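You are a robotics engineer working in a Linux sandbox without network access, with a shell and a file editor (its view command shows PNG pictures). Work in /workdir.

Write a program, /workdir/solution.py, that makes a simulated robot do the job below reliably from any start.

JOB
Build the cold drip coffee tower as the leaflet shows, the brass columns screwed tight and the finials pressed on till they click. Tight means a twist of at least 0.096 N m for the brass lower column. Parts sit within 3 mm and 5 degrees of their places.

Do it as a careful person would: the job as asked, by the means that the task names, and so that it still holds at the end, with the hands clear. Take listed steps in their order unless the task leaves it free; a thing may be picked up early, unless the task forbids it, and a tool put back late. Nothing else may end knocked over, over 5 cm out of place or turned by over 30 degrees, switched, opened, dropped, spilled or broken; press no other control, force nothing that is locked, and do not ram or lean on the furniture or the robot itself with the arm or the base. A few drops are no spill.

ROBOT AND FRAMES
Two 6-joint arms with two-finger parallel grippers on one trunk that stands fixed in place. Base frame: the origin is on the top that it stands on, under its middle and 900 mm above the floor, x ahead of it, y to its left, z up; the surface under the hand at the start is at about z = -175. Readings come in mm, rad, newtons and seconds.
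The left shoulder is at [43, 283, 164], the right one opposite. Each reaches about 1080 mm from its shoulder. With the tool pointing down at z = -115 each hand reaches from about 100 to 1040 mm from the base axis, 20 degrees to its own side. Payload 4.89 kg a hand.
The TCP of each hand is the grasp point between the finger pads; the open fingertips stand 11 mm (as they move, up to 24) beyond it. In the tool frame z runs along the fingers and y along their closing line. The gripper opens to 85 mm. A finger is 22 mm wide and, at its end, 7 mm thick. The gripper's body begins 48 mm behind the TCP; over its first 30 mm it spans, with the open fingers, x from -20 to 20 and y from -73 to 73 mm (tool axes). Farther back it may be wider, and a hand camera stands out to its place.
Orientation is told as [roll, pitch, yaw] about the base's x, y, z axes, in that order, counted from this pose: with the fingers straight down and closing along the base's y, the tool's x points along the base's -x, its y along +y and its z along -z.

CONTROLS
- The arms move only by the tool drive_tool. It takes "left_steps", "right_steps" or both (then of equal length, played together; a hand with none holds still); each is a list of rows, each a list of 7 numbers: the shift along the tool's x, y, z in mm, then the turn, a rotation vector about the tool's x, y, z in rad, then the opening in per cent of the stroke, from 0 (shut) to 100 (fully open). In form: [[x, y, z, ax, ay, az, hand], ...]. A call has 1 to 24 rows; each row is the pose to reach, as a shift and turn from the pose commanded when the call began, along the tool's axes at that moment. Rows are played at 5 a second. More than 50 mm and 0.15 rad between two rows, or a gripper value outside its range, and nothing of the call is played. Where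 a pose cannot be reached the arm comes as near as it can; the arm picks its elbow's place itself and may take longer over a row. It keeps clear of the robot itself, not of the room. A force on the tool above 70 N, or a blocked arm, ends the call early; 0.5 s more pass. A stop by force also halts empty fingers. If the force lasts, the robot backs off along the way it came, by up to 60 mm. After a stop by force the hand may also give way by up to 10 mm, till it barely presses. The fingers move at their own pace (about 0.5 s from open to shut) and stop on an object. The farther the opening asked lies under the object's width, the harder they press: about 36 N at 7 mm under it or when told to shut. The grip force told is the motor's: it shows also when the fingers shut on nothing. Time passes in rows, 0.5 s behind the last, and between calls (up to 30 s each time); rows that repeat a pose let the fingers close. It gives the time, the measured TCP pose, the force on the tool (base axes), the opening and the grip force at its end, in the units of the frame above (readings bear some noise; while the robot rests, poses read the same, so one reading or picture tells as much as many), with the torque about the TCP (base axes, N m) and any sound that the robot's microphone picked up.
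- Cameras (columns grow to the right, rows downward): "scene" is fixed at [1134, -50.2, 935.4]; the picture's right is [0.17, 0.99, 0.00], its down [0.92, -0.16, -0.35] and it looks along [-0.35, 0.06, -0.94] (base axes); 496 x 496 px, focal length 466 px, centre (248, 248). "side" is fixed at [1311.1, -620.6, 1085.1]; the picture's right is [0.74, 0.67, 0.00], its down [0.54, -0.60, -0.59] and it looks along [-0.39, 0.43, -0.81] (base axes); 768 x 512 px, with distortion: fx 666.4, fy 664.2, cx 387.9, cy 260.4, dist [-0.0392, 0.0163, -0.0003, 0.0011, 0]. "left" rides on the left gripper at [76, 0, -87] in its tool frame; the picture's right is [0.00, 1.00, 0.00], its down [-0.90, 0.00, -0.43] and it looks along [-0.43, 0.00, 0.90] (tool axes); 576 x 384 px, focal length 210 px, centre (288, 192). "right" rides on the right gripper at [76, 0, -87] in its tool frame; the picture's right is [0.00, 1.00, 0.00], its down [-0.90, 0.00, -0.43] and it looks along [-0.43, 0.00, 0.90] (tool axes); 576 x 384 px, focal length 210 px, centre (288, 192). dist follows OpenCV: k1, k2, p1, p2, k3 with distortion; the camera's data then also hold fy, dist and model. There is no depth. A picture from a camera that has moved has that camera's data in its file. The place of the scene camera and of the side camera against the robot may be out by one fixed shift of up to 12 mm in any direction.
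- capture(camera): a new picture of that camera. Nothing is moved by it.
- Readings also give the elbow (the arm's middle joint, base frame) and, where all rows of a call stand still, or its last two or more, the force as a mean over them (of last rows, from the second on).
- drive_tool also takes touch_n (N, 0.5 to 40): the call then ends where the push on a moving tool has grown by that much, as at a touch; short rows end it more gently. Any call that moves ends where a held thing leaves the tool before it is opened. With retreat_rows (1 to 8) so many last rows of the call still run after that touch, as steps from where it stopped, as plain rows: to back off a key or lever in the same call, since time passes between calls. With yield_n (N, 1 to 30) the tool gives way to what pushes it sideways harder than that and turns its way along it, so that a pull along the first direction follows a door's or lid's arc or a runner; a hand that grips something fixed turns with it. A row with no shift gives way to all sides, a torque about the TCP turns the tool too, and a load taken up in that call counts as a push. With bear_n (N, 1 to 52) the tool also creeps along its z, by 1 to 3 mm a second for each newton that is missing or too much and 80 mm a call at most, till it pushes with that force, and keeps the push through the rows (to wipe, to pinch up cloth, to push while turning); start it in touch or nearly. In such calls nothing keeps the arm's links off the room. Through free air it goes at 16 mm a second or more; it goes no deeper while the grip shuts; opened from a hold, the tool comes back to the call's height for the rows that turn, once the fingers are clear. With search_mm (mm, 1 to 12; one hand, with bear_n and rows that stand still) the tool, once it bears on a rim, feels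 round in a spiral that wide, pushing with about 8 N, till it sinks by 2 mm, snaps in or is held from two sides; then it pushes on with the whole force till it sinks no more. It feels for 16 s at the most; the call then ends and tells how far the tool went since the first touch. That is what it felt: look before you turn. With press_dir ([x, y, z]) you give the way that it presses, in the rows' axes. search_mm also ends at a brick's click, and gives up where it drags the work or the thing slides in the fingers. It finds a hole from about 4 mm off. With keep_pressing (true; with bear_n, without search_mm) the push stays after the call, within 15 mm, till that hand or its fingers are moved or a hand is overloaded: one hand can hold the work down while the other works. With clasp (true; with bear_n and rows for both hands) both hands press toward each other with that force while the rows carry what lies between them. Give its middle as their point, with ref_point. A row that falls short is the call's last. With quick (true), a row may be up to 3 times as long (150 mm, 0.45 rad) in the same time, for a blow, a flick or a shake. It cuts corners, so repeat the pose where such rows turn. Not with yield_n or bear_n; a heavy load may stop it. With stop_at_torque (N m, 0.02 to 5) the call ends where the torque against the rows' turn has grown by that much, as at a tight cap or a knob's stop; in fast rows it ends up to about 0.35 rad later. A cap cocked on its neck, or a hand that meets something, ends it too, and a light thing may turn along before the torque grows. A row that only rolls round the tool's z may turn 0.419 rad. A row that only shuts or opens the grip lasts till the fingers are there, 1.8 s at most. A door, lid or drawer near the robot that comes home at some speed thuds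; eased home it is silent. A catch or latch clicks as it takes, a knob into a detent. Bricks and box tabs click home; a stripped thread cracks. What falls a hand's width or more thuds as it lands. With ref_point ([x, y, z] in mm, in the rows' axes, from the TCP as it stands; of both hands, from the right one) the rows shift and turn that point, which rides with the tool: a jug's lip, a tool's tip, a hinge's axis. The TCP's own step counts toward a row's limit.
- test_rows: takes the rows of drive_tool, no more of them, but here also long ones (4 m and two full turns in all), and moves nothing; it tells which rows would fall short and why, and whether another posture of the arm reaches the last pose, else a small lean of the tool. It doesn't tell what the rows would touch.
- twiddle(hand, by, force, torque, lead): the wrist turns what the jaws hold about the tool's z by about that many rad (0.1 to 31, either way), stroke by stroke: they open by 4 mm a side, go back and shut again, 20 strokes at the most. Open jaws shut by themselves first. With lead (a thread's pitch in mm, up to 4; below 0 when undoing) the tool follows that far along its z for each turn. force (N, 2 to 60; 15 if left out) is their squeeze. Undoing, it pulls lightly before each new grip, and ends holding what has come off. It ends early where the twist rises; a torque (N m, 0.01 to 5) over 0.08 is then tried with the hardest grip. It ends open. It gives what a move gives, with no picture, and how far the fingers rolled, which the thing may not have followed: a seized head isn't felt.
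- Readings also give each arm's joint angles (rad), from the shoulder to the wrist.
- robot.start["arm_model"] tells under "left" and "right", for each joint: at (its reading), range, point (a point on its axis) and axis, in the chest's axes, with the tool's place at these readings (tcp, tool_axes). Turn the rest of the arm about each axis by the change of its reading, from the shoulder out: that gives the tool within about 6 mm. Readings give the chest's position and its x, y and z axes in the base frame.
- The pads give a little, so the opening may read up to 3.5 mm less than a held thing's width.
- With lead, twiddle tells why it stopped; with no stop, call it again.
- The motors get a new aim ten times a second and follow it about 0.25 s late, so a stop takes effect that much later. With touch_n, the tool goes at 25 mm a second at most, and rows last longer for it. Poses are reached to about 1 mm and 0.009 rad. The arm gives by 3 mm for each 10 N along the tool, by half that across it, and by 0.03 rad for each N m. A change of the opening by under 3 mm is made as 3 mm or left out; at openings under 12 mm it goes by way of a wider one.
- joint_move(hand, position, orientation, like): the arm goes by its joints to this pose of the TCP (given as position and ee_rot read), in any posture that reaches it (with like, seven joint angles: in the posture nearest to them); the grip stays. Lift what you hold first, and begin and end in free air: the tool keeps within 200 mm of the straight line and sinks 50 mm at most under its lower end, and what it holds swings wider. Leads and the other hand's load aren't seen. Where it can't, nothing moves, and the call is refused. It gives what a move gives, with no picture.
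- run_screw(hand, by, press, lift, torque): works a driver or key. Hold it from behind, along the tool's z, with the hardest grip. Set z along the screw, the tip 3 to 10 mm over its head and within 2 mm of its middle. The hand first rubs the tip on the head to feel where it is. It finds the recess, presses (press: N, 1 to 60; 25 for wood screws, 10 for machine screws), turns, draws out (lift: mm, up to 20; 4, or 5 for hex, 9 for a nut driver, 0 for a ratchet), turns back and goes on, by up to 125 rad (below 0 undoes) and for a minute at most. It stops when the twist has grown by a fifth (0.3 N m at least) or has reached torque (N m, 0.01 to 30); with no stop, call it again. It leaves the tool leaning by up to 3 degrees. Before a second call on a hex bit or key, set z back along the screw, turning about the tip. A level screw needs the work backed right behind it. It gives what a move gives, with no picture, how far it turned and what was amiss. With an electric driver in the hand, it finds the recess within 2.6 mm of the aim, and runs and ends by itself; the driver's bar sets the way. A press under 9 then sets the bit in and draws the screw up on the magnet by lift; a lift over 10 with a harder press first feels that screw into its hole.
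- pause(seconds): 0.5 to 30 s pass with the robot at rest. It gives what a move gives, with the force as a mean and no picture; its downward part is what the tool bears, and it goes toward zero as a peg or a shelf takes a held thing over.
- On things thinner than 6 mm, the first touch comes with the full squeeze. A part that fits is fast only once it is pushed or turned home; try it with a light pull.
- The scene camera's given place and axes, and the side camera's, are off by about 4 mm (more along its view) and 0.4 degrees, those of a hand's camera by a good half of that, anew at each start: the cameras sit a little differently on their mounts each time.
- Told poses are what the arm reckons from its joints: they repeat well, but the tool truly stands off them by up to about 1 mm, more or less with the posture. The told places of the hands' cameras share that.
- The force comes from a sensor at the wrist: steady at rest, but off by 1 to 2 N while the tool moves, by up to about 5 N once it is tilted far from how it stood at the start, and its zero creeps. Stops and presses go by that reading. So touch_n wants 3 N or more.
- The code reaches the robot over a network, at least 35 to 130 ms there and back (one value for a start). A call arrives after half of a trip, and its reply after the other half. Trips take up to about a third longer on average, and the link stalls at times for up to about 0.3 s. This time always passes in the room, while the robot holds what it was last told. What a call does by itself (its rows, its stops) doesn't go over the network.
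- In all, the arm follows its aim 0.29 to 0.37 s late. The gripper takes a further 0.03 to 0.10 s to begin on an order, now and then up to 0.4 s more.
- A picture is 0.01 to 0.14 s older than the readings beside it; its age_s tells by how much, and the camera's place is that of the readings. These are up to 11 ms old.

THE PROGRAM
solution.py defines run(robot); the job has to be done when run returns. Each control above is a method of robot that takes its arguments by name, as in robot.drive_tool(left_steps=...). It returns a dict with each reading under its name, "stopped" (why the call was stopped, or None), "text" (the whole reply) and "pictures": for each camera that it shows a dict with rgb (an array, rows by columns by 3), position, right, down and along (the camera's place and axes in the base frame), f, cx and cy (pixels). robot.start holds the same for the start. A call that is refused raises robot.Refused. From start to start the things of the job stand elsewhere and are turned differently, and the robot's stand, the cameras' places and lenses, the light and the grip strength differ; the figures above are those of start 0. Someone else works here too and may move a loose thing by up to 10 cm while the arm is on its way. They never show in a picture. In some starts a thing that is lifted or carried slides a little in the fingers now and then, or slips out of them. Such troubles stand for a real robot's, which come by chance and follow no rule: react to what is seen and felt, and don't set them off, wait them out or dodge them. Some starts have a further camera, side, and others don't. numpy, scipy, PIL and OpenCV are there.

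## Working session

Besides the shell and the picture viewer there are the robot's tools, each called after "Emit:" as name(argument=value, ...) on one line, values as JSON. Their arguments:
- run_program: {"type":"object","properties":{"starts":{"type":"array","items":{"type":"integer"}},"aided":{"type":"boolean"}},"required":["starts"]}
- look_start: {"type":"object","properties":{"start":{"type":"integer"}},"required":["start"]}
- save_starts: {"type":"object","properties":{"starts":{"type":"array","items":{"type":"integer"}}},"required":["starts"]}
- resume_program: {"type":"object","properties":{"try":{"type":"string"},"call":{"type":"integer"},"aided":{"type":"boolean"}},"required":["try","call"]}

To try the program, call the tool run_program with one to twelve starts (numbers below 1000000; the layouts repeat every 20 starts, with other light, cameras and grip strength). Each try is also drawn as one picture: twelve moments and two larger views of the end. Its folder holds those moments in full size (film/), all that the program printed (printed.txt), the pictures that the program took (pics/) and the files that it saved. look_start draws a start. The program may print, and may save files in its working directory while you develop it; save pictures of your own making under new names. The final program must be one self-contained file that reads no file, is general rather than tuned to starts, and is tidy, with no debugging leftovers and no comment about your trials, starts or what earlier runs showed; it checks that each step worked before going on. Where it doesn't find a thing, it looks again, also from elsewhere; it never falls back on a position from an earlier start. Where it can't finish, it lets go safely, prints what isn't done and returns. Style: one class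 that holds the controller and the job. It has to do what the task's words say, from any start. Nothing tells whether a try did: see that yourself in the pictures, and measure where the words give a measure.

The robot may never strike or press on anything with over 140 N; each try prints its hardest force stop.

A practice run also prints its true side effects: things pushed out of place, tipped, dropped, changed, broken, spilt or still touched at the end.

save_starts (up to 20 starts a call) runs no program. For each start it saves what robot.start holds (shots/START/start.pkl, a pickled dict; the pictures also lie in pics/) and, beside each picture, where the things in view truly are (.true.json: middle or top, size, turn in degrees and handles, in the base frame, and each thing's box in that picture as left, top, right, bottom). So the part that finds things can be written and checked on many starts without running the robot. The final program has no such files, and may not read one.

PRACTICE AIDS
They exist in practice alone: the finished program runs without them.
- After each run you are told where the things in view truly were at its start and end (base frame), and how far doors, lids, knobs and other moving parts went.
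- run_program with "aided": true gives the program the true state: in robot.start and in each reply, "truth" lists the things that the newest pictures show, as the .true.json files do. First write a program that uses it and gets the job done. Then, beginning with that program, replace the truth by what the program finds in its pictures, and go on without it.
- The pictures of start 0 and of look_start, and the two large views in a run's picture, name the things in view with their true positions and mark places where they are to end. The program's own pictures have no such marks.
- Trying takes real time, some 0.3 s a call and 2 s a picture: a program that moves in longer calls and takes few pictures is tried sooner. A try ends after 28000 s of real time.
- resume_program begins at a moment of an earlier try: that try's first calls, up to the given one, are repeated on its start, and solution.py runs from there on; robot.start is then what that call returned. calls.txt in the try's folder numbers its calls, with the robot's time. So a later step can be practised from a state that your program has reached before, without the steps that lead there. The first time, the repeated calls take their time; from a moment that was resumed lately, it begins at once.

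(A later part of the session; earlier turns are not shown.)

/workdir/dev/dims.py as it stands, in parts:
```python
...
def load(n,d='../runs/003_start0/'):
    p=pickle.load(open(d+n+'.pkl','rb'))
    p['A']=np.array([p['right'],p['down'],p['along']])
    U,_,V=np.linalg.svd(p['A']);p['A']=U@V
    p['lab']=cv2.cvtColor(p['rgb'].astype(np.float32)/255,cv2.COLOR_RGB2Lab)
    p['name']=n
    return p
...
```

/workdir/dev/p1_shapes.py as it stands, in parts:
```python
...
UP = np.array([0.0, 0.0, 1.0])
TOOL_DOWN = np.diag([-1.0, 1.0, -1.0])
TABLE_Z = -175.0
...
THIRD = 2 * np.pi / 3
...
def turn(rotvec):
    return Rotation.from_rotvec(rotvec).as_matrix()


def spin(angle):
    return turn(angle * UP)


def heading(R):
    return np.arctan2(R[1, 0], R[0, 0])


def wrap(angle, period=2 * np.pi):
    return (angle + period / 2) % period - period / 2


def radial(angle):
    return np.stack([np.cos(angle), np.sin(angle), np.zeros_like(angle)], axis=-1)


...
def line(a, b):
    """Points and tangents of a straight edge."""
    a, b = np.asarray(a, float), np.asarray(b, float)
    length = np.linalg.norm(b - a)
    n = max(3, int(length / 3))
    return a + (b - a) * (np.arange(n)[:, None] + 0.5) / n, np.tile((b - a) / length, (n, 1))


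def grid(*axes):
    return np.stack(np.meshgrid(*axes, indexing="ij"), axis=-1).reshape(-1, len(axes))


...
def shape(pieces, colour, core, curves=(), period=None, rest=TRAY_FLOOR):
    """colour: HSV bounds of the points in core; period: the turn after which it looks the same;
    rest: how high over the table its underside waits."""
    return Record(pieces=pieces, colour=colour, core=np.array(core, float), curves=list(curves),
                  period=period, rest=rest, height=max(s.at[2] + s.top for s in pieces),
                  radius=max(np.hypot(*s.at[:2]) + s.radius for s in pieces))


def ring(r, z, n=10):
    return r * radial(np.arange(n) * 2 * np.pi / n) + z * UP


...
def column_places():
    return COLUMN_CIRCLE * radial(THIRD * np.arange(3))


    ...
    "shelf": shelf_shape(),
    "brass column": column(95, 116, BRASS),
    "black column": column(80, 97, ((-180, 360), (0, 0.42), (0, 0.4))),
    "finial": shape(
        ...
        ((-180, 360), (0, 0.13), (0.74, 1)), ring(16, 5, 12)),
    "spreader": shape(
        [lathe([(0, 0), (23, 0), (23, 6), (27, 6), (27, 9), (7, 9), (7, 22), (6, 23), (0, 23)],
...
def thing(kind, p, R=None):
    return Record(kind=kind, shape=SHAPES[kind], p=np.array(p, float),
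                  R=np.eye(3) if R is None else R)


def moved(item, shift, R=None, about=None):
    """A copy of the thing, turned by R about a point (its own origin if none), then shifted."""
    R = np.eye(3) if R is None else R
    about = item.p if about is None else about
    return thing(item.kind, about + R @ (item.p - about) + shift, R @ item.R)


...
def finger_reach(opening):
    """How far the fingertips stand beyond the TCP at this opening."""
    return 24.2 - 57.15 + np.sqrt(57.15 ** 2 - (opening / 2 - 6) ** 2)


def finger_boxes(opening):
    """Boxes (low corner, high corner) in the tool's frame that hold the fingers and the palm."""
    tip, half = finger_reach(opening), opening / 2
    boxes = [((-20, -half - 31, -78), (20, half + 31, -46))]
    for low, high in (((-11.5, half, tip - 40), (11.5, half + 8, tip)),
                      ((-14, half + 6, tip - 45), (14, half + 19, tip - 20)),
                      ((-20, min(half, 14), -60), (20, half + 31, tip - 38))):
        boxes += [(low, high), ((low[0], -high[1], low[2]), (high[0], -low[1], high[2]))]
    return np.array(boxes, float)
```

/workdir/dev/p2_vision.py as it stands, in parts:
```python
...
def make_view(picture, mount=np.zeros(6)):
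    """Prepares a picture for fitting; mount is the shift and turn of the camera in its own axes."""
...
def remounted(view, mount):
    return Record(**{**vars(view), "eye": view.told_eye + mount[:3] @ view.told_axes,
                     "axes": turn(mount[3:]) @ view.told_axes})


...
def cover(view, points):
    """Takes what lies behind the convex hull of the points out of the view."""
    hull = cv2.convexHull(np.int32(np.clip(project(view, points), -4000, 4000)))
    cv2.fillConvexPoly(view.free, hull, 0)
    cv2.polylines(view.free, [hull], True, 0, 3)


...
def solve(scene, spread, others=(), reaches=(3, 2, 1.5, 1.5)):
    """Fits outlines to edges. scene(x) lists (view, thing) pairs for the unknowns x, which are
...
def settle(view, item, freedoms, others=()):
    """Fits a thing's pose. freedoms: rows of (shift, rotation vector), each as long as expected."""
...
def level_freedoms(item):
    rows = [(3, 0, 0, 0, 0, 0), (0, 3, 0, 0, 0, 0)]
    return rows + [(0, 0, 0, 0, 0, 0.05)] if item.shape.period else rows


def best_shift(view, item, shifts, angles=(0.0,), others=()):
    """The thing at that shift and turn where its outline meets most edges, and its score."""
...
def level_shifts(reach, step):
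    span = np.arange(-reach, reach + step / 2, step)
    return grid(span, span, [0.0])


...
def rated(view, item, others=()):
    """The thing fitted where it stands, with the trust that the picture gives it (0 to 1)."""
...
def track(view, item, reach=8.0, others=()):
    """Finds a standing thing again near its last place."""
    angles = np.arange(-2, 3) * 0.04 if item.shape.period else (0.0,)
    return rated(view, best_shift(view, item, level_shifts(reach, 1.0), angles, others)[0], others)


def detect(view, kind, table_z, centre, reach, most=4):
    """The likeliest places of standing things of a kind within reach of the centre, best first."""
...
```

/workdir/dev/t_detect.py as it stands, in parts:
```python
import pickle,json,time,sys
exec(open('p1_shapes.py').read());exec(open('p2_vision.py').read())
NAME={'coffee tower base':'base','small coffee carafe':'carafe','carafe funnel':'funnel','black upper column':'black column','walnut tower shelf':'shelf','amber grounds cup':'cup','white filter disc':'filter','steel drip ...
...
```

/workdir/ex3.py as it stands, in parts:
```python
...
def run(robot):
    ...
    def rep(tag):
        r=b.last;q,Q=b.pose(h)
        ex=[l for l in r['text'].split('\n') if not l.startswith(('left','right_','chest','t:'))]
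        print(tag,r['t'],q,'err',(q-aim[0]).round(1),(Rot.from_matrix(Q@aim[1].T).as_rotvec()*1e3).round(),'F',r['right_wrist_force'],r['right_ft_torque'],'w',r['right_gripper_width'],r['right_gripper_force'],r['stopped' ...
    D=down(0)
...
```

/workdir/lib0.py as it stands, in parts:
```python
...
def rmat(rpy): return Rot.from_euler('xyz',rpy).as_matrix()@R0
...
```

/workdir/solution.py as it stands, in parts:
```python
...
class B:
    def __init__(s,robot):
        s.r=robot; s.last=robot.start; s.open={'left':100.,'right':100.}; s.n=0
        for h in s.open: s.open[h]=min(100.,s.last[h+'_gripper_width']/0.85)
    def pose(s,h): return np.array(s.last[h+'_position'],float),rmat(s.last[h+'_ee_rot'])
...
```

View /workdir/v/a.png

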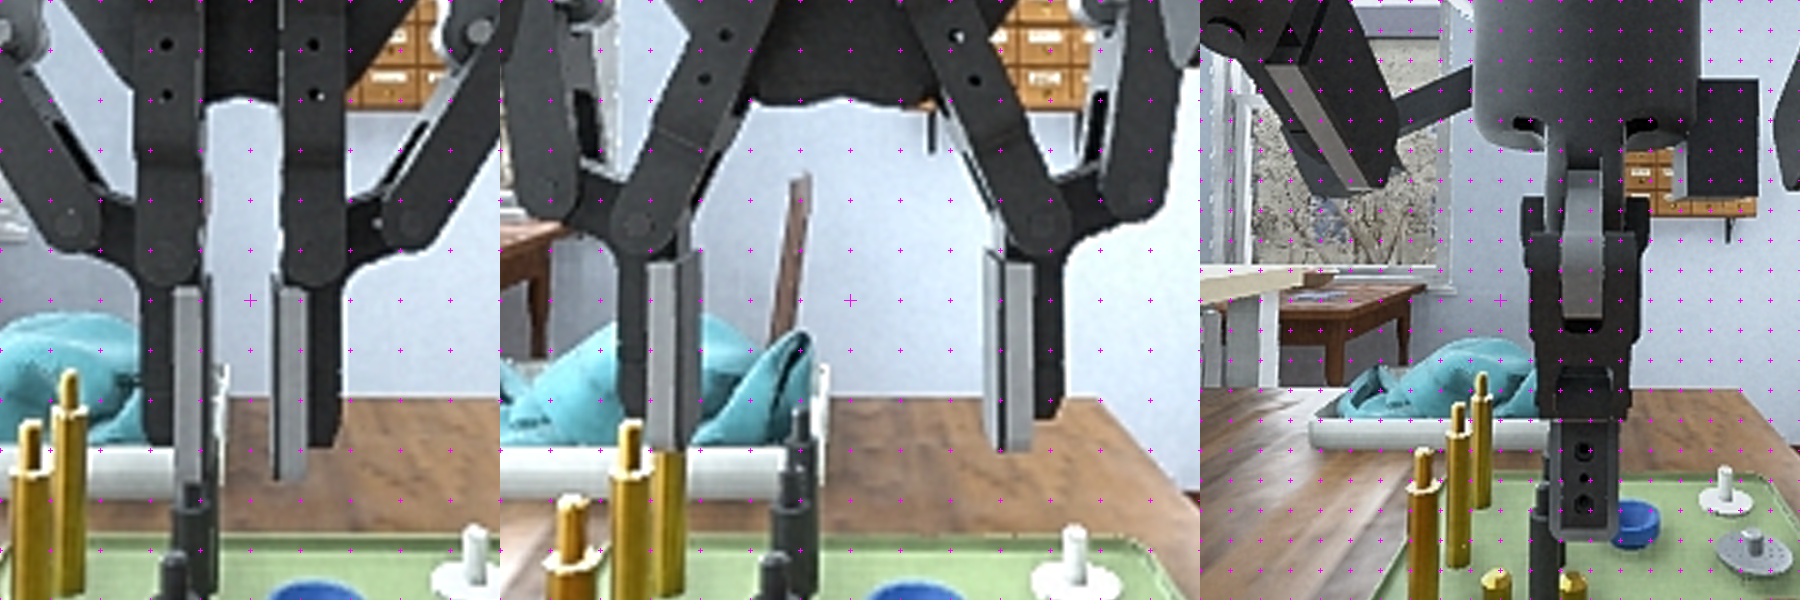

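```bash
cd /workdir; python3 -c "
import pickle,numpy as np
from lib0 import rmat
L=[];A=[]
for i in range(20):
    d=pickle.load(open(f'shots/{i}/start.pkl','rb'))
    for h in('left','right'):
        p=d['pictures'][h];R=rmat(d[h+'_ee_rot']);L.append((p['position']-d[h+'_position'])@R);A.append(np.array([p['right'],p['down'],p['along']])@R)
print(np.mean(L,0),np.std(L,0),np.mean(A,0),np.std(A,0))
"
cd dev; python3 - <<'E'
s=open('p1_shapes.py').read()
a=s.index('def finger_boxes');
s=s[:a]+'''def finger_boxes(opening):
    """Boxes (low corner, high corner) in the tool's frame that hold the fingers and the palm."""
    tip, half = finger_reach(opening), opening / 2
    boxes = [((-20, -73, -100), (20, 73, -48))]
    for low, high in (((-11.5, half, tip - 40), (11.5, half + 7, tip)),
                      ((-7.5, half, tip - 40), (7.5, half + 14, tip - 5)),
                      ((-19.5, min(half, 8), -60), (19.5, half + 14, tip - 38)),
                      ((-14, half, -60), (14, half + 40, tip - 43))):
        boxes += [(low, high), ((low[0], -high[1], low[2]), (high[0], -low[1], high[2]))]
    return np.array(boxes, float)

'''
open('p1_shapes.py','w').write(s)
E
```

```text
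[ 7.56986176e+01  3.47773802e-02 -8.73906189e+01] [0.3595556  0.35885457 0.26878994] [[-3.74865017e-04  1.00000028e+00 -1.74545366e-05]
 [-9.02641687e-01 -3.40076251e-04 -4.30385361e-01]
 [-4.30382905e-01 -1.53571956e-04  9.02646473e-01]] [[1.09125206e-03 1.03811845e-06 8.06829043e-04]
 [4.78776931e-04 1.10869728e-03 1.02137175e-03]
 [1.02447384e-03 7.86081571e-04 4.81776509e-04]]
```

```bash
cd /workdir/dev; cat > p3_robot.py <<'E'

# ---------------------------------------------------------------- the job

LENS = np.array([75.7, 0.0, -87.4])
LENS_AXES = np.array([[0, 1, 0], [-0.90264, 0, -0.43039], [-0.43039, 0, 0.90264]])
LENS_BOX = ((52, -24, -110), (102, 24, -62))
STROKE = 85.0
SIDE = {"left": 1, "right": -1}
TWIST = 0.16
THREAD_PITCH = 1.15
TRUSTED = 0.55


def handling(hand, width, depth, entry, release=10.0, offset=0.0, push=12.0):
    """width, depth: what the fingers span and how far under the part's top their tips go;
    entry: how high over its seat the part can first touch; release: how far the fingers open;
    offset: the grip's distance from the part's axis; push: the force that may seat it."""
    return Record(hand=hand, width=width, depth=depth, entry=entry, release=release,
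                  offset=offset, push=push)


HANDLING = {
    "brass column": handling("right", 17.6, 55, 12),
    "carafe": handling("left", 42, 10, 7),
    "funnel": handling("right", 47, 9, 9, release=8),
    "shelf": handling("left", 26, 9, 21, release=8, offset=28.0),
    "cup": handling("left", 54, 22, 11),
    "filter": handling("right", 12, 12, 47, release=4),
    "spreader": handling("right", 14, 12, 7),
    "black column": handling("right", 17.6, 50, 14),
    "finial": handling("right", 18.6, 16, 10),
    "chamber": handling("left", 59, 22, 11),
    "valve": handling("left", 11.6, 14, 58, release=5),
    "lid": handling("right", 18, 12, 7),
}

# Each step: the part, the earlier steps that carry it (0 is the base), its height over their
# undersides, and which of the three column places it takes, if any.
LEAFLET = (
    [("brass column", [0], 20, k) for k in range(3)]
    + [("carafe", [0], 20, None), ("funnel", [4], 57, None), ("shelf", [1, 2, 3], 95, None),
       ("cup", [6], -2, None), ("filter", [7], 13, None), ("spreader", [7], 53, None)]
    + [("black column", [6], 8, k) for k in range(3)]
    + [("shelf", [10, 11, 12], 80, None)]
    + [("finial", [13], 8, k) for k in range(3)]
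    + [("chamber", [13], -2, None), ("valve", [17], 13, None), ("lid", [17], 64, None)]
)


def tool_down(yaw, pitch=0.0):
    return spin(yaw) @ turn([0, pitch, 0]) @ TOOL_DOWN


def clearance(p, R, opening, posts):
    """The least gap between a downward hand and upright posts, given as (x, y, radius, top)."""
    if not len(posts):
        return np.inf
    posts = np.array(posts)
    local = (posts[:, [0, 1, 3]] - p) @ R
    boxes = np.concatenate([finger_boxes(opening), [LENS_BOX]])[:, :, None]
    aside = np.maximum(np.maximum(boxes[:, 0] - local, local - boxes[:, 1])[..., :2], 0)
    return np.maximum(np.linalg.norm(aside, axis=2) - posts[:, 2],
                      4 * (local[:, 2] - boxes[:, 1, :, 2])).min()


def posts_of(items):
    """Upright posts (x, y, radius, top) that hold the things."""
    posts = []
    for item in items:
        for piece in item.shape.pieces:
            for r, z in piece.section[piece.section[:, 0] > 0]:
                x, y, top = item.p + item.R @ (piece.at + z * UP)
                posts.append((x, y, r, top))
    return posts


class TowerBuilder:
    """Drives the two arms and builds the tower."""

    def __init__(self, robot):
        self.robot = robot
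        self.state = robot.start
        self.aim = {hand: self.pose(hand) for hand in SIDE}
        self.opening = {hand: STROKE for hand in SIDE}
        self.mount = {hand: np.zeros(6) for hand in SIDE}
        self.table_z = TABLE_Z
        self.loose = []
        self.tower = []
        self.rim = []

    # ------------------------------------------------------------ moving

    def pose(self, hand):
        R = Rotation.from_euler("xyz", self.state[hand + "_ee_rot"]).as_matrix() @ TOOL_DOWN
        return np.array(self.state[hand + "_position"], float), R

    def width(self, hand):
        return self.state[hand + "_gripper_width"]

    def drive(self, hand, stops, opening=None, pace=45.0, hold=0, **options):
        """Moves through poses (p, R) in straight lines. Returns why it stopped early, or None."""
        if opening is not None:
            self.opening[hand] = float(np.clip(opening, 0, STROKE))
        path, (p0, R0) = [], self.aim[hand]
        for p, R in stops:
            swing = Rotation.from_matrix(R0.T @ R).as_rotvec()
            n = int(max(1, np.ceil(np.linalg.norm(p - p0) / pace), np.ceil(np.linalg.norm(swing) / 0.145)))
            path += [(p0 + (p - p0) * k / n, R0 @ turn(swing * k / n)) for k in range(1, n + 1)]
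            p0, R0 = p, R
        path += path[-1:] * hold
        while path:
            part, path = path[:24], path[24:]
            p0, R0 = self.aim[hand]
            rows = [[*((p - p0) @ R0).tolist(), *Rotation.from_matrix(R0.T @ R).as_rotvec().tolist(),
                     100 * self.opening[hand] / STROKE] for p, R in part]
            self.state = self.robot.drive_tool(**{hand + "_steps": rows}, **options)
            self.aim[hand] = part[-1]
            here, turned = self.pose(hand)
            astray = np.linalg.norm(here - part[-1][0]) > 3
            if self.state["stopped"] or "bear_n" in options or astray:
                self.aim[hand] = here, turned
                return self.state["stopped"]
        return None

    def shift(self, hand, by, **options):
        p, R = self.aim[hand]
        return self.drive(hand, [(p + by, R)], **options)

    def grip(self, hand, opening):
        self.drive(hand, [self.aim[hand]], opening)

    def travel(self, hand, p, R, over, **options):
        """Goes to a pose by way of the height over, turning the wrist through its middle."""
        start, start_R = self.aim[hand]
        level = max(over, min(start[2], p[2]))
        first, last = (np.append(q[:2], max(q[2], level)) for q in (start, p))
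        halfway = (heading(start_R @ TOOL_DOWN) + heading(R @ TOOL_DOWN)) / 2
        stops = [(first, start_R)] if first[2] > start[2] + 1 else []
        if abs(heading(start_R @ TOOL_DOWN) - halfway) > 1.2:
            stops.append(((first + last) / 2, tool_down(halfway)))
        stops.append((last, R))
        if last[2] > p[2]:
            stops.append((p, R))
        return self.drive(hand, stops, **options)

    def skyline(self):
        """The height of the tallest thing on the table."""
        return max([self.table_z + 125] + [item.p[2] + item.shape.height for item in self.tower])

    def park(self, hand):
        p = np.array([660.0, SIDE[hand] * 430.0, 120.0])
        if np.linalg.norm(self.aim[hand][0] - p) > 5:
            self.travel(hand, p, tool_down(0), self.skyline() + 50)

    # ------------------------------------------------------------ seeing

    def look(self, hand):
        """A picture by the hand's camera, with the gripper covered and the tool's pose."""
        view = make_view(self.robot.capture(camera=hand)["pictures"][hand], self.mount[hand])
        view.R = view.told_axes.T @ LENS_AXES
        view.p = view.told_eye - view.R @ LENS
        for low, high in finger_boxes(self.width(hand)):
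            cover(view, grid(*zip(low, high)) @ view.R.T + view.p)
        return view

    def look_from(self, hand, eye, yaw=0.0, pitch=0.0):
        R = tool_down(yaw, pitch)
        p = eye - R @ LENS
        self.travel(hand, p, R, min(self.skyline() + 40, max(p[2], self.aim[hand][0][2])),
                    opening=STROKE, hold=1)
        return self.look(hand)

    def lookouts(self, hand):
        """Camera places from which to search the table, the hand's own side first."""
        height = max(self.table_z + 340, self.skyline() + 150)
        return [np.array([x, SIDE[hand] * y, height])
                for x, y in ((660, 310), (720, 400), (660, 60), (560, 450), (780, 200), (500, 250))]

    def find_base(self, hand):
        for eye in self.lookouts(hand)[2:] + self.lookouts(hand)[:2]:
            view = self.look_from(hand, eye)
            found = detect(view, "base", self.table_z, eye + [50, 0, 0], 240, 3)
            if found and found[0].trust > TRUSTED:
                return found[0], view
        raise RuntimeError("the base is not to be seen")

    def calibrate(self, hand):
        """Finds the base, and from several views of it how the hand's camera sits."""
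        base, view = self.find_base(hand) if not self.tower else (self.tower[0], None)
        views = [] if view is None else [view]
        side = SIDE[hand]
        plan = [(0, 0, -60, 330)] * (view is None) + [
            (side * -1.1, 0, -25, 185), (0, 0.3, -65, 200), (0, -0.5, -120, 190), (side * 1.1, 0, -25, 185)]
        for yaw, pitch, back, height in plan:
            views.append(self.look_from(hand, base.p + back * radial(yaw) + height * UP, yaw, pitch))
        base = track(views[-1], base)

        def scene(x):
            item = moved(base, x[6:9], spin(x[9]))
            return [(remounted(view, x[:6]), item) for view in views]

        spread = [2.5] * 3 + [0.005] * 3 + [5, 5, 3 if not self.tower else 0.7, 0.05]
        x, share = solve(scene, spread, reaches=(6, 4, 3, 2, 1.5, 1.5))
        print(hand, "calibrated", x.round(4), share)
        self.mount[hand] = x[:6]
        base = scene(x)[0][1]
        if not self.tower:
            self.table_z = base.p[2]
            self.tower = [base]

    def wanted(self, hand):
        """How many things of each kind the hand has still to fetch."""
        kinds = [step[0] for step in LEAFLET[len(self.tower) - 1:] if HANDLING[step[0]].hand == hand]
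        return {kind: kinds.count(kind) for kind in kinds}

    def survey(self, hand, eye):
        """Looks for all that the hand has still to fetch, and notes where it stands."""
        view = self.look_from(hand, eye)
        for item in self.tower:
            self.cover_thing(view, item)
        wanted, seen = self.wanted(hand), []
        found = [item for kind, count in wanted.items()
                 for item in detect(view, kind, self.table_z, eye + [50, 0, 0], 230, count + 3)]
        for item in sorted(found, key=lambda item: -item.trust - item.shape.height / 1000):
            if item.trust > 0.45 and wanted[item.kind]:
                item = rated(view, item)
                if item.trust > 0.45:
                    wanted[item.kind] -= 1
                    seen.append(item)
                    self.cover_thing(view, item)
        self.loose = [item for item in self.loose if HANDLING[item.kind].hand != hand] + seen
        print("survey", hand, [(i.kind, i.p[:2].round(1).tolist(), round(float(i.trust), 2)) for i in seen])
        if hand == "right":
            self.note_rim(view)

    def cover_thing(self, view, item):
        for piece in item.shape.pieces:
            cover(view, np.vstack([ring(r, z, 16) for r, z in piece.section]) @ item.R.T
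                  + item.p + item.R @ piece.at)

    def note_rim(self, view):
        """Notes the rim of the green tray, which stands in the way of low grips."""
        green = cv2.inRange(view.hsv, (62, 0.12, 0.3), (140, 0.55, 1))
        blobs, _ = cv2.findContours(green, cv2.RETR_EXTERNAL, cv2.CHAIN_APPROX_NONE)
        self.rim = []
        if blobs:
            uv = cv2.convexHull(max(blobs, key=cv2.contourArea))[:, 0]
            rays = np.column_stack([(uv - view.centre) / view.f, np.ones(len(uv))]) @ view.axes
            top = self.table_z + 14
            corners = view.eye + rays * (top - view.eye[2]) / rays[:, 2:]
            for a, b in zip(corners, np.roll(corners, 1, axis=0)):
                if np.linalg.norm(a - b) > 1:
                    self.rim += [(x, y, 7.0, top) for x, y, _ in line(a, b)[0]]

    def find(self, hand, kind):
        """A loose thing of this kind, the one nearest to the base."""
        for eye in [None] + self.lookouts(hand):
            if eye is not None:
                self.survey(hand, eye)
            known = [item for item in self.loose if item.kind == kind]
            if known:
                return min(known, key=lambda item: np.linalg.norm(item.p - self.tower[0].p))
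        raise RuntimeError(f"no {kind} is to be seen")

    # ------------------------------------------------------------ taking a part

    def grasps(self, item):
        """Tool poses (p, R) that grip the thing from above."""
        how = HANDLING[item.kind]
        top = item.p + (item.shape.height - how.depth + finger_reach(how.width)) * UP
        if not how.offset:
            return [(top, tool_down(yaw)) for yaw in np.radians(np.arange(-90, 90, 5))]
        gaps = heading(item.R) + THIRD * (np.arange(3) + 0.5)
        return [(top + how.offset * radial(gap), tool_down(wrap(gap + np.pi / 2, np.pi))) for gap in gaps]

    def best_grasp(self, item, opening, posts, yaw=0.0):
        def merit(grasp):
            swing = abs(heading(grasp[1] @ TOOL_DOWN) - yaw)
            return min(clearance(*grasp, opening, posts), 10.0) - 2 * swing

        return max(self.grasps(item), key=merit)

    def pick(self, hand, kind):
        """Takes a part and lifts it. Returns the part as it lies in the tool's frame."""
        how = HANDLING[kind]
        opening = how.width + 15
        for _ in range(5):
            item = self.find(hand, kind)
            self.loose = [other for other in self.loose if other is not item]
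            posts = posts_of(self.loose + self.tower) + self.rim
            p, R = self.best_grasp(item, opening, posts)
            near = [top for x, y, r, top in posts if np.hypot(x - p[0], y - p[1]) < r + 75]
            hover = max(near + [item.p[2] + item.shape.height + 12]) + 15 + finger_reach(opening)
            self.travel(hand, np.append(p[:2], hover), R, self.skyline() + 45, opening=opening, hold=1)
            view = self.look(hand)
            item = track(view, item, others=self.loose)
            print("pick", kind, item.p.round(1), round(float(item.trust), 2), "yaw", round(heading(R @ TOOL_DOWN), 2), "clear", round(clearance(p, R, opening, posts), 1))
            if item.trust < TRUSTED:
                self.loose = [other for other in self.loose if HANDLING[other.kind].hand != hand]
                continue
            p, R = self.best_grasp(item, opening, posts, heading(R @ TOOL_DOWN))
            self.drive(hand, [(np.append(p[:2], hover), R), (p + (how.depth + 6) * UP, R)], pace=30)
            if not self.drive(hand, [(p, R)], pace=5, touch_n=5):
                self.grip(hand, 0)
                print("  width", self.width(hand))
                if abs(self.width(hand) - how.width) < 4:
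                    return thing(kind, (item.p - p) @ R, R.T @ item.R)
                self.grip(hand, opening)
            self.drive(hand, [(np.append(p[:2], hover), R)])
            self.loose = [other for other in self.loose if HANDLING[other.kind].hand != hand]
        raise RuntimeError(f"the {kind} could not be gripped")

    # ------------------------------------------------------------ putting it in place

    def seat(self, step):
        """The part of a step as it is to stand."""
        kind, carriers, height, place = step
        under = [self.tower[k] for k in carriers]
        p = np.mean([item.p for item in under], axis=0) + height * UP
        if len(under) == 3:
            bearings = [np.arctan2(*(item.p - p)[1::-1]) for item in under]
            return thing(kind, p, spin(np.angle(np.exp(3j * np.array(bearings)).sum()) / 3))
        if place is None:
            return thing(kind, p)
        return thing(kind, p + under[0].R @ column_places()[place])

    def refresh(self, view, carriers):
        """Measures anew the parts that are to carry the next one. Returns the least trust."""
        trusts = []
        for k in carriers:
            others = self.tower[:k] + self.tower[k + 1:]
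            item, share = settle(view, best_shift(view, self.tower[k], level_shifts(4, 1.0), others=others)[0],
                                 level_freedoms(self.tower[k]), others)
            print("  carrier", item.kind, item.p.round(1), (item.p - self.tower[k].p)[:2].round(1), round(heading(item.R), 3), round(share, 2))
            trusts.append(share)
            if share > 0.4:
                self.tower[k] = item
        return min(trusts)

    def measure_held(self, view, held):
        """The held part in the tool's frame, as the view shows it."""
        x, y, z = view.R.T
        item = thing(held.kind, view.p + view.R @ held.p, view.R @ held.R)
        shifts = grid(np.arange(-5, 5.1, 1.0), [0.0], np.arange(-6, 10.1, 1.0)) @ view.R.T
        item, score = best_shift(view, item, shifts)
        none = np.zeros(3)
        freedoms = [(*2 * x, *none), (*0.5 * y, *none), (*2 * z, *none), (*none, *0.02 * y)]
        if held.shape.period:
            freedoms += [(*none, *0.03 * z), (*none, *0.01 * x)]
        item, share = settle(view, item, freedoms)
        self.cover_thing(view, item)
        new = thing(held.kind, (item.p - view.p) @ view.R, view.R.T @ item.R)
        print("  held", new.p.round(1), "was", held.p.round(1), "tilt", np.degrees(Rotation.from_matrix(new.R @ held.R.T).as_rotvec()).round(1), round(score, 2), round(share, 2))
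        return new

    def placing_pose(self, held, seat, yaw):
        """The tool pose, near this yaw, that brings the held part to its seat."""
        R = tool_down(yaw)
        if held.shape.period:
            R = spin(wrap(heading(seat.R) - heading(R @ held.R), held.shape.period)) @ R
        return seat.p - R @ held.p, R

    def place(self, hand, step, held):
        kind, carriers = step[:2]
        how, posts = HANDLING[kind], posts_of([t for k, t in enumerate(self.tower) if k not in carriers])
        seat = self.seat(step)
        poses = [self.placing_pose(held, seat, yaw) for yaw in np.radians(np.arange(-60, 61, 5))]
        p, R = max(poses, key=lambda pose: min(clearance(*pose, how.width + how.release, posts), 12.0)
                   - 2 * abs(heading(pose[1] @ TOOL_DOWN)))
        hang = p[2] - seat.p[2]
        top = max(item.p[2] + item.shape.height for item in self.tower)
        hover = max(top + 15, seat.p[2] + how.entry + 40) + hang
        stop = self.travel(hand, np.append(p[:2], hover), R, self.skyline() + 20 + hang, pace=35, hold=1)
        print("place", kind, stop, self.width(hand), "yaw", round(heading(R @ TOOL_DOWN), 2), "clear", round(clearance(p, R, how.width + how.release, posts), 1))
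        view = self.look(hand)
        held = self.measure_held(view, held)
        self.refresh(view, carriers)
        seat = self.seat(step)
        p, R = self.placing_pose(held, seat, heading(R @ TOOL_DOWN))
        self.aim[hand] = view.p, view.R
        self.drive(hand, [(np.append(p[:2], hover), R), (p + (how.entry + 5) * UP, R)], pace=30)
        if how.entry > 25:
            self.drive(hand, [(p + 8 * UP, R)], pace=5, touch_n=4)
        stop = self.drive(hand, [(p - 4 * UP, R)], pace=2, touch_n=4)
        print("  touch", bool(stop), (self.pose(hand)[0] - p).round(1), self.state[hand + "_wrist_force"])
        if kind == "brass column":
            for _ in range(3):
                self.state = self.robot.twiddle(hand=hand, by=25, force=20, torque=TWIST, lead=THREAD_PITCH)
                print("  twiddle", self.state["text"].split("\n")[-3:], (self.pose(hand)[0] - p).round(1))
                if self.state["stopped"]:
                    break
            self.aim[hand] = self.pose(hand)
        else:
            self.drive(hand, [self.aim[hand]], hold=4, bear_n=45 if kind == "finial" else how.push)
            print("  bear", (self.pose(hand)[0] - p).round(1), self.state[hand + "_wrist_force"], self.state["text"].split("\n")[-2:])
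            self.drive(hand, [self.aim[hand]], hold=2)
            print("  rest", (self.pose(hand)[0] - p).round(1), self.state[hand + "_wrist_force"])
        self.grip(hand, how.width + how.release)
        self.tower.append(seat)
        self.drive(hand, [(np.append(self.aim[hand][0][:2], seat.p[2] + seat.shape.height + 50), self.aim[hand][1])], pace=15)

    def build(self):
        for hand in ("right", "left") if not self.tower else ():
            self.park("left" if hand == "right" else "right")
            self.calibrate(hand)
        while len(self.tower) <= len(LEAFLET):
            step = LEAFLET[len(self.tower) - 1]
            hand = HANDLING[step[0]].hand
            self.park("left" if hand == "right" else "right")
            self.place(hand, step, self.pick(hand, step[0]))
        for hand in SIDE:
            self.park(hand)


def run(robot):
    TowerBuilder(robot).build()
E
cat > devfoot.py <<'E'


# ================================================================ development harness
import pickle as _pk, os as _os, time as _tm, traceback as _tb
_final_run = run
class _Proxy:
    def __init__(s, r):
        s._r = r; s.start = r.start; s.Refused = r.Refused; s.n = _N0; s.log = []; s.truth = {}
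    def __getattr__(s, name):
        f = getattr(s._r, name)
        def call(**kw):
            r = f(**kw); s.n += 1
            s.log.append((s.n, name, kw, r))
            extra = [l for l in r['text'].split('\n') if not l.startswith(('left', 'right', 'chest', 't:')) and name != 'capture']
            if extra: print('      #%d' % s.n, name, [e[:110] for e in extra])
            if r.get('truth') and name == 'capture': s.truth = r['truth']
            return r
        return call
def run(robot):
    px = _Proxy(robot); b = TowerBuilder(px); t0 = _tm.time(); c0 = _tm.process_time()
    if _RESUME:
        st = _pk.load(open(_RESUME, 'rb'))
        for k, v in st.items():
            if k in ('loose', 'tower'):
                L = []
                for kind, p, R, ex in v:
                    t = thing(kind, p, R); vars(t).update(ex); L.append(t)
                v = L
            setattr(b, k, v)
    old = b.find
    def find(*a, **k):
        st = {k: v for k, v in vars(b).items() if k not in ('robot', 'find')}
        for k2 in ('loose', 'tower'):
            st[k2] = [(t.kind, t.p, t.R, {a: c for a, c in vars(t).items() if a not in ('kind', 'p', 'R', 'shape')}) for t in st[k2]]
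        _pk.dump(st, open('state%d.pkl' % px.n, 'wb'))
        print('--- step', len(b.tower), 'call', px.n, 't', b.state['t'], 'real %.0f cpu %.0f' % (_tm.time() - t0, _tm.process_time() - c0))
        return old(*a, **k)
    b.find = find
    try:
        b.build()
    except Exception:
        _tb.print_exc(file=__import__('sys').stdout)
    print('--- end call', px.n, 'real %.0f' % (_tm.time() - t0))
    _pk.dump((robot.start, px.log), open('log.pkl', 'wb'))
E
cat > mk.sh <<'E'
#!/bin/bash
# mk.sh [final | dev | resume RUN CALL]
cd /workdir/dev
cat p1_shapes.py p2_vision.py p3_robot.py > ../solution.py
case "$1" in
 dev) printf '\n_N0 = 0\n_RESUME = None\n' >> ../solution.py; cat devfoot.py >> ../solution.py;;
 resume) printf "\n_N0 = $3\n_RESUME = '/workdir/runs/$2/state$3.pkl'\n" >> ../solution.py; cat devfoot.py >> ../solution.py;;
esac
python3 -c "import ast;ast.parse(open('../solution.py').read())"
E
chmod +x mk.sh; ./mk.sh dev
```

```text
(no output)
```

Emit:
run_program(starts=[0], aided=true)

```text
start 0: the program ran to its end; ended at 664 s after 284 calls; force stops 0; side effects: none; picture: runs/006_start0/film.png
truly, at the start (base frame, mm): coffee tower base middle [669.0, -48.0, -159.0], turned -40.0 degrees; small coffee carafe middle [641.0, 337.0, -138.0], turned 87.0 degrees; carafe funnel middle [732.0, -371.0, -161.0], turned -78.0 degrees; black upper column middle [675.0, -425.0, -122.0], turned 90.0 degrees; black upper column middle [675.0, -340.0, -122.0], turned 90.0 degrees; black upper column middle [675.0, -255.0, -122.0], turned 90.0 degrees; walnut tower shelf middle [647.0, 197.0, -155.0], turned 87.0 degrees; walnut tower shelf middle [798.0, 298.0, -155.0], turned 87.0 degrees; amber grounds cup middle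 [716.0, 333.0, -141.0], turned 87.0 degrees; white filter disc middle [820.0, -425.0, -155.0], turned 90.0 degrees; steel drip spreader middle [820.0, -340.0, -159.0], turned 90.0 degrees; blue water chamber middle [775.0, 159.0, -136.0], turned 87.0 degrees; red drip valve middle [848.0, 155.0, -149.0], turned 87.0 degrees; walnut chamber lid middle [820.0, -255.0, -158.0], turned 90.0 degrees; brass lower column middle [605.0, -425.0, -113.0], turned 90.0 degrees; brass lower column middle [605.0, -340.0, -113.0], turned 90.0 degrees
truly, at the end (base frame, mm): coffee tower base middle [669.0, -48.0, -159.0], turned -39.0 degrees; small coffee carafe middle [670.0, -49.0, -122.0], turned 77.0 degrees; carafe funnel middle [670.0, -48.0, -88.0], turned -99.0 degrees; black upper column middle [694.0, -99.0, -1.0], turned 82.0 degrees; black upper column middle [613.0, -33.0, -1.0], turned 91.0 degrees; black upper column middle [769.0, 34.0, -166.0], turned -28.0 degrees; walnut tower shelf middle [654.0, -46.0, -59.0], turned 81.0 degrees; walnut tower shelf middle [666.0, 41.0, -154.0], turned 96.0 degrees; amber grounds cup middle [672.0, -45.0, -41.0], turned 89.0 degrees; white filter disc middle [673.0, -43.0, -37.0], turned 74.0 degrees; steel drip spreader middle [676.0, -40.0, -3.0], turned 95.0 degrees; blue water chamber middle [393.0, -205.0, -140.0], turned 157.0 degrees; red drip valve middle [509.0, -56.0, -166.0], turned 89.0 degrees; walnut chamber lid middle [583.0, -139.0, -160.0], turned 114.0 degrees; brass lower column middle [690.0, -104.0, -97.0], turned 93.0 degrees; brass lower column middle [610.0, -38.0, -97.0], turned 93.0 degrees
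]']
  rest [5.1 1.3 4.6] [-0.7, 0.4, 41.5]
      #227 drive_tool ['heard: thud']
--- step 16 call 228 t 562.8 real 1097 cpu 11
pick finial [ 640.5 -294.7 -170.2] 0.88 yaw 0.0 clear 51.8
  width 18.6
place finial None 18.6 yaw 0.0 clear 9.5
  held [-0.8 -0.  28.9] was [ 0.   0.  28.4] tilt [ 0.  -0.6  0. ] 0.77 0.94
  carrier shelf [665.4 -47.   28.8] [-2.8  2.2] 0.894 0.2
      #237 drive_tool ['stopped in row 8 (right hand): the force on the tool changed by as much as was asked; the commanded pose now l']
  touch True [ 0.6 -0.9  4. ] [-0.7, -0.7, 1.4]
  bear [4.9 1.2 2.1] [0.9, 0.4, 41.3] ['chest position: [-0.0, -0.0, 164.1]', 'chest axes: [[1.0, 0.0, 0.001], [0.0, 1.0, -0.0001], [-0.001, 0.0001, 1.0]]']
  rest [5.  1.3 2.1] [0.9, 0.5, 41.1]
      #240 drive_tool ['heard: thud']
--- step 17 call 242 t 587.5 real 1166 cpu 12
pick chamber [ 775.1  159.1 -170.2] 0.82 yaw 0.0 clear 63.6
  width 57.8
place chamber None 57.8 yaw 0.0 clear 81.0
  held [ 0.2  0.  67.3] was [ 0.   0.  67.1] tilt [-0.  0. -0.] 0.81 0.84
  carrier shelf [670.8 -54.7  28.8] [ 2.5 -5.6] 0.889 0.36
  touch False [-0.3 -0.2 -4. ] [0.9, -0.2, 1.4]
  bear [  1.1   0.2 -16.4] [0.2, 1.2, 7.2] ['chest position: [0.1, -0.0, 164.1]', 'chest axes: [[1.0, 0.0, 0.0001], [0.0, 1.0, 0.0], [-0.0001, 0.0, 1.0]]']
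  rest [  1.2   0.1 -16.8] [1.3, 0.9, 6.0]
      #254 drive_tool ['heard: thud']
--- step 18 call 255 t 610.7 real 1222 cpu 12
pick valve [ 847.2  154.7 -170.2] 0.86 yaw 0.0 clear 125.2
  width 12.2
place valve None 12.2 yaw 0.0 clear 47.0
  held [ 1.   0.  52.3] was [ 0.   0.  53.2] tilt [0.  0.9 0. ] 0.83 0.82
  carrier chamber [663.  -49.5  26.8] [-5.3 -0.3] 0.0 0.39
  touch False [ 0.6 -0.6 -3.7] [1.2, 0.3, 1.2]
  bear [  0.6  -0.5 -20.3] [0.8, 0.2, 0.3] ['chest position: [0.1, -0.0, 164.1]', 'chest axes: [[1.0, 0.0, 0.0], [0.0, 1.0, 0.0], [0.0, 0.0, 1.0]]']
  rest [  0.6  -0.5 -20.3] [0.8, 0.1, 0.7]
--- step 19 call 270 t 639.4 real 1274 cpu 12
pick lid [ 819.5 -254.7 -170.2] 0.79 yaw 0.0 clear 18.5
  width 17.9
place lid None 17.9 yaw 0.0 clear 87.9
  held [-0.7  0.  38.1] was [ 0.   0.  37.6] tilt [-0.   0.2 -0. ] 0.64 0.92
  carrier chamber [665.4 -49.3  26.8] [-2.8 -0.1] 0.0 0.35
  touch False [ 0.8  0.2 -4.2] [0.2, 0.4, 0.0]
  bear [  0.8   0.1 -29.5] [-0.1, 0.3, 0.1] ['chest position: [0.1, -0.0, 164.1]', 'chest axes: [[1.0, 0.0, 0.0], [0.0, 1.0, 0.0], [0.0, 0.0, 1.0]]']
  rest [  0.8   0.1 -29.3] [-0.1, 0.3, 0.2]
      #282 drive_tool ['heard: thud']
--- end call 284 real 1311
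```

```bash
cd /workdir; sed -e "s/\['chest.*//" -e "s/'chest axes[^']*', //" -e '/stopped in row/d' -e "s/, 'stopped: the twist[^']*'//" runs/006_start0/printed.txt | cut -c1-330 | awk '/--- step 14/{exit}1'
```

```text
right calibrated [-8.891e-01 -1.989e-01 -8.837e-01  1.200e-03 -1.600e-03 -4.000e-04
 -6.991e-01  6.410e-02  8.254e-01  1.100e-03] 0.9052783803326103
left calibrated [ 1.8931e+00  1.8160e-01 -1.6951e+00 -1.4000e-03  3.2000e-03 -4.4000e-03
 -1.7647e+00  8.0000e-03  1.2500e-02 -5.9000e-03] 0.902491103202847
--- step 1 call 23 t 41.1 real 56 cpu 3
survey right [('brass column', [604.5, -424.7], 0.91), ('brass column', [604.9, -254.8], 0.89), ('black column', [674.5, -424.9], 0.9), ('funnel', [731.5, -371.0], 0.94), ('brass column', [604.6, -339.7], 0.84), ('black column', [674.7, -339.8], 0.82), ('finial', [640.7, -294.9], 0.85), ('spreader', [819.8, -340.2], 0.83), ('fin
pick brass column [ 604.7 -254.9 -170.2] 0.85 yaw 0.0 clear 23.9
  width 17.9
  held [-0.2 -1.  94.2] was [ 0.   0.  85.1] tilt [-0.  0.  0.] 0.26 0.3
  carrier base [ 669.6  -47.7 -174.2] [ 0.6 -0.4] 0.875 0.88
  touch False [ 0.3 -0.2 -4.8] [0.6, 0.4, 0.9]
      #35 twiddle ['fingers rolled: 0.0', 'strokes: 0', 'stopped: the jaws are shut, and hold nothing']
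  twiddle ['fingers rolled: 0.0', 'strokes: 0', 'stopped: the jaws are shut, and hold nothing'] [ 0.3 -0.2 -4.8]
--- step 2 call 37 t 65.0 real 99 cpu 5
pick brass column [ 604.5 -340.1 -170.2] 0.86 yaw 0.0 clear 24.0
  width 17.9
place brass column None 17.9 yaw 0.0 clear 69.7
  held [-0.3 -0.  84.9] was [ 0.   0.  85.1] tilt [-0.  -0.2 -0. ] 0.74 0.9
  carrier base [ 669.1  -47.9 -174.2] [-0.5 -0.1] 0.874 0.87
  touch True [ 0.3 -0.5  2.8] [-0.1, 0.2, 0.7]
      #47 twiddle ['fingers rolled: 17.977', 'strokes: 7']
  twiddle 
      #48 twiddle ['fingers rolled: 0.663', 'strokes: 2']
  twiddle ['fingers rolled: 0.663', 'strokes: 2'] [ 0.5 -0.1 -1.5]
--- step 3 call 50 t 167.6 real 264 cpu 5
pick brass column [ 604.5 -424.7 -170.2] 0.87 yaw 0.0 clear 46.4
  width 17.9
place brass column None 17.9 yaw 0.0 clear 40.2
  held [ 1.   0.1 84.4] was [ 0.   0.  85.1] tilt [ 0. -0.  0.] 0.82 0.94
  carrier base [ 668.9  -47.9 -174.2] [-0.1 -0. ] 0.878 0.94
  touch True [ 0.2 -0.2  3.1] [0.0, 0.4, 0.6]
      #60 twiddle ['fingers rolled: 18.151', 'strokes: 7']
  twiddle 
      #61 twiddle ['fingers rolled: 0.506', 'strokes: 2']
  twiddle ['fingers rolled: 0.506', 'strokes: 2'] [-0.1 -0.3 -0.6]
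--- step 4 call 64 t 272.5 real 432 cpu 5
survey left [('carafe', [640.2, 337.3], 0.91), ('shelf', [661.7, 196.0], 0.96), ('shelf', [812.9, 296.8], 0.93), ('cup', [715.3, 332.8], 0.88), ('chamber', [774.5, 158.8], 0.84), ('valve', [846.9, 155.1], 0.85)]
pick carafe [ 640.7  337.  -170.2] 0.67 yaw 0.0 clear 41.0
  width 42.2
place carafe None 42.2 yaw -0.17 clear 7.2
  held [ 1.   0.  72.9] was [ 0.   0.  77.2] tilt [-0.  1.  0.] 0.65 0.72
  carrier base [ 668.7  -48.1 -174.2] [-0.2 -0.2] 0.879 0.91
  touch True [ 1.1 -0.2  4.2] [0.3, 0.1, 2.4]
  bear [ 1.1 -0.3  4.1] [-2.7, 2.0, 10.7] 
  rest [ 1.2 -0.3  4.1] [-2.5, 1.9, 10.3]
--- step 5 call 80 t 302.4 real 489 cpu 8
pick funnel [ 731.6 -370.7 -170.2] 0.96 yaw 0.17 clear 11.9
  width 45.6
place funnel None 45.6 yaw -0.17 clear 10.2
  held [-0.1  0.  33.2] was [ 0.   0.  32.5] tilt [ 0.   0.4 -0. ] 0.79 0.95
  carrier carafe [ 669.7  -48.5 -154.2] [ 1.  -0.4] 0.0 0.8
  touch True [ 0.  -0.5  0.1] [0.1, -0.6, 0.6]
  bear [ 0.8  0.1 -0.5] [-1.1, -0.3, 12.3] 
  rest [ 0.8  0.1 -0.5] [-0.7, -0.3, 12.3]
--- step 6 call 94 t 327.5 real 539 cpu 8
pick shelf [ 661.6  195.7 -158.2] 0.95 yaw 0.46 clear 51.1
  width 23.9
place shelf None 23.9 yaw 0.35 clear 70.6
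  held [ -0.2 -27.7  24.5] was [ -0.  -28.   22.8] tilt [ 0.1 -0.   0.8] 0.53 0.81
  carrier brass column [ 706.     1.3 -154.2] [-2.  3.] 0.0 0.0
  carrier brass column [ 609.4  -38.2 -154.2] [-0.6 -0.6] 0.0 0.81
  carrier brass column [ 689.6 -104.4 -154.2] [-0.2 -0.2] 0.0 0.98
  touch True [ 0.8 -0.5 -0.2] [0.1, -0.7, 0.7]
  bear [ 1.  -0.5 -2.5] [0.4, 1.6, 9.5] 
  rest [ 0.9 -0.5 -2.8] [0.5, 1.3, 9.4]
--- step 7 call 107 t 348.7 real 583 cpu 9
pick cup [ 714.8  332.7 -170.2] 0.79 yaw 0.0 clear 79.7
  width 52.8
place cup None 52.8 yaw 0.0 clear 65.0
  held [-2.  -0.1 58.4] was [ 0.   0.  57.2] tilt [-0.  -0.7  0. ] 0.85 0.89
  carrier shelf [669.8 -47.7 -59.2] [0.8 0.4] 0.885 0.53
  touch False [ 0.7 -0.6 -3.8] [1.0, -0.7, 2.0]
  bear [ 1.   0.1 -5.3] [0.5, 1.0, 11.3] 
  rest [ 1.   0.1 -5.3] [0.6, 0.7, 11.1]
--- step 8 call 121 t 375.0 real 637 cpu 9
pick filter [ 819.5 -424.9 -170.2] 0.69 yaw 0.0 clear 40.0
  width 12.2
place filter None 12.2 yaw 0.0 clear 40.1
  held [-1.9  0.  44.6] was [ 0.   0.  44.2] tilt [-0.  -0.1  0. ] 0.9 0.75
  carrier cup [671.1 -42.3 -61.2] [1.3 5.3] 0.0 0.49
  touch True [ 0.4 -0.8 42. ] [-0.4, 0.3, 0.7]
  bear [ 2.  -0.2 40.3] [0.9, 1.1, 11.2] 
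  rest [ 2.  -0.2 40.3] [0.6, 1.1, 11.0]
--- step 9 call 135 t 397.3 real 690 cpu 9
pick spreader [ 819.6 -340.  -170.2] 0.79 yaw 0.0 clear 26.8
  width 14.1
place spreader None 14.1 yaw 0.0 clear 77.2
  held [-0.1  0.  35.8] was [ 0.   0.  35.2] tilt [-0.  0.  0.] 0.78 0.84
  carrier cup [674.9 -42.4 -61.2] [ 3.8 -0.1] 0.0 0.39
  touch True [ 1.1 -0.4  1.3] [0.0, 0.0, 0.6]
  bear [ 2.1  0.  -1. ] [0.7, 1.9, 11.9] 
  rest [ 2.1  0.  -1.1] [1.0, 1.8, 11.8]
--- step 10 call 148 t 419.1 real 744 cpu 10
pick black column [ 674.6 -254.9 -170.2] 0.93 yaw 0.0 clear 24.0
  width 17.9
place black column None 17.9 yaw 0.44 clear 12.1
  held [-0.4 -0.  69.6] was [ 0.   0.  71.1] tilt [ 0.  -0.1 -0. ] 0.81 0.95
  carrier shelf [669.6 -47.7 -59.2] [-0.2 -0.1] 0.881 0.55
  touch False [ 0.  -1.2 -4.5] [0.1, -0.1, 0.0]
  bear [  1.   -0.6 -21.8] [-0.6, 0.2, 5.8] 
  rest [  1.   -0.5 -22.2] [-0.1, 0.6, 5.2]
      #160 drive_tool ['heard: thud']
--- step 11 call 161 t 443.2 real 793 cpu 10
pick black column [ 674.2 -339.7 -170.2] 0.95 yaw 0.0 clear 24.1
  width 17.9
place black column None 17.9 yaw 0.0 clear 23.1
  held [-1.9 -0.  72.3] was [ 0.   0.  71.1] tilt [ 0.  -0.1 -0. ] 0.79 0.93
  carrier shelf [667.4 -48.4 -59.2] [-2.2 -0.7] 0.883 0.54
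  touch True [ 1.2 -0.2  8.7] [0.8, 0.7, -0.3]
  bear [ 1.2 -0.3 -0.7] [0.6, 0.4, 11.1] 
  rest [ 1.2 -0.3 -0.7] [1.0, 0.1, 11.1]
--- step 12 call 174 t 467.2 real 848 cpu 10
pick black column [ 674.4 -424.7 -170.2] 0.94 yaw 0.0 clear 110.3
  width 17.9
place black column None 17.9 yaw -0.35 clear 12.0
  held [-1.5  0.  72. ] was [ 0.   0.  71.1] tilt [ 0.  -0.1 -0. ] 0.79 0.91
  carrier shelf [669.7 -48.6 -59.2] [ 2.4 -0.2] 0.875 0.53
  touch True [-0.2 -0.1  0.1] [0.2, 0.3, 1.3]
  bear [ 0.3  0.3 -0.1] [-3.0, -0.1, 11.1] 
  rest [ 0.3  0.3 -0.1] [-3.2, 0.1, 10.9]
--- step 13 call 188 t 494.9 real 913 cpu 10
pick shelf [ 812.9  297.  -158.2] 0.95 yaw 0.46 clear 68.1
  width 23.9
place shelf None 23.9 yaw 0.36 clear 54.6
  held [  0.5 -27.7  23.6] was [ -0.  -28.   22.8] tilt [ 0.4  0.5 -0.8] 0.5 0.82
  carrier black column [703.7  -5.4 -51.2] [-4. -4.] 0.0 0.0
  carrier black column [606.7 -41.2 -51.2] [-1.5 -2.6] 0.0 0.84
  carrier black column [ 687.6 -105.7  -51.2] [-2.8 -0.8] 0.0 0.3
  touch True [ 0.2 -0.3 18.3] [0.6, -0.2, 0.5]
  bear [ 0.6 -0.5 14.2] [0.4, -0.1, 8.6] 
  rest [ 0.4 -0.6 14.1] [0.3, 0.1, 8.3]
```

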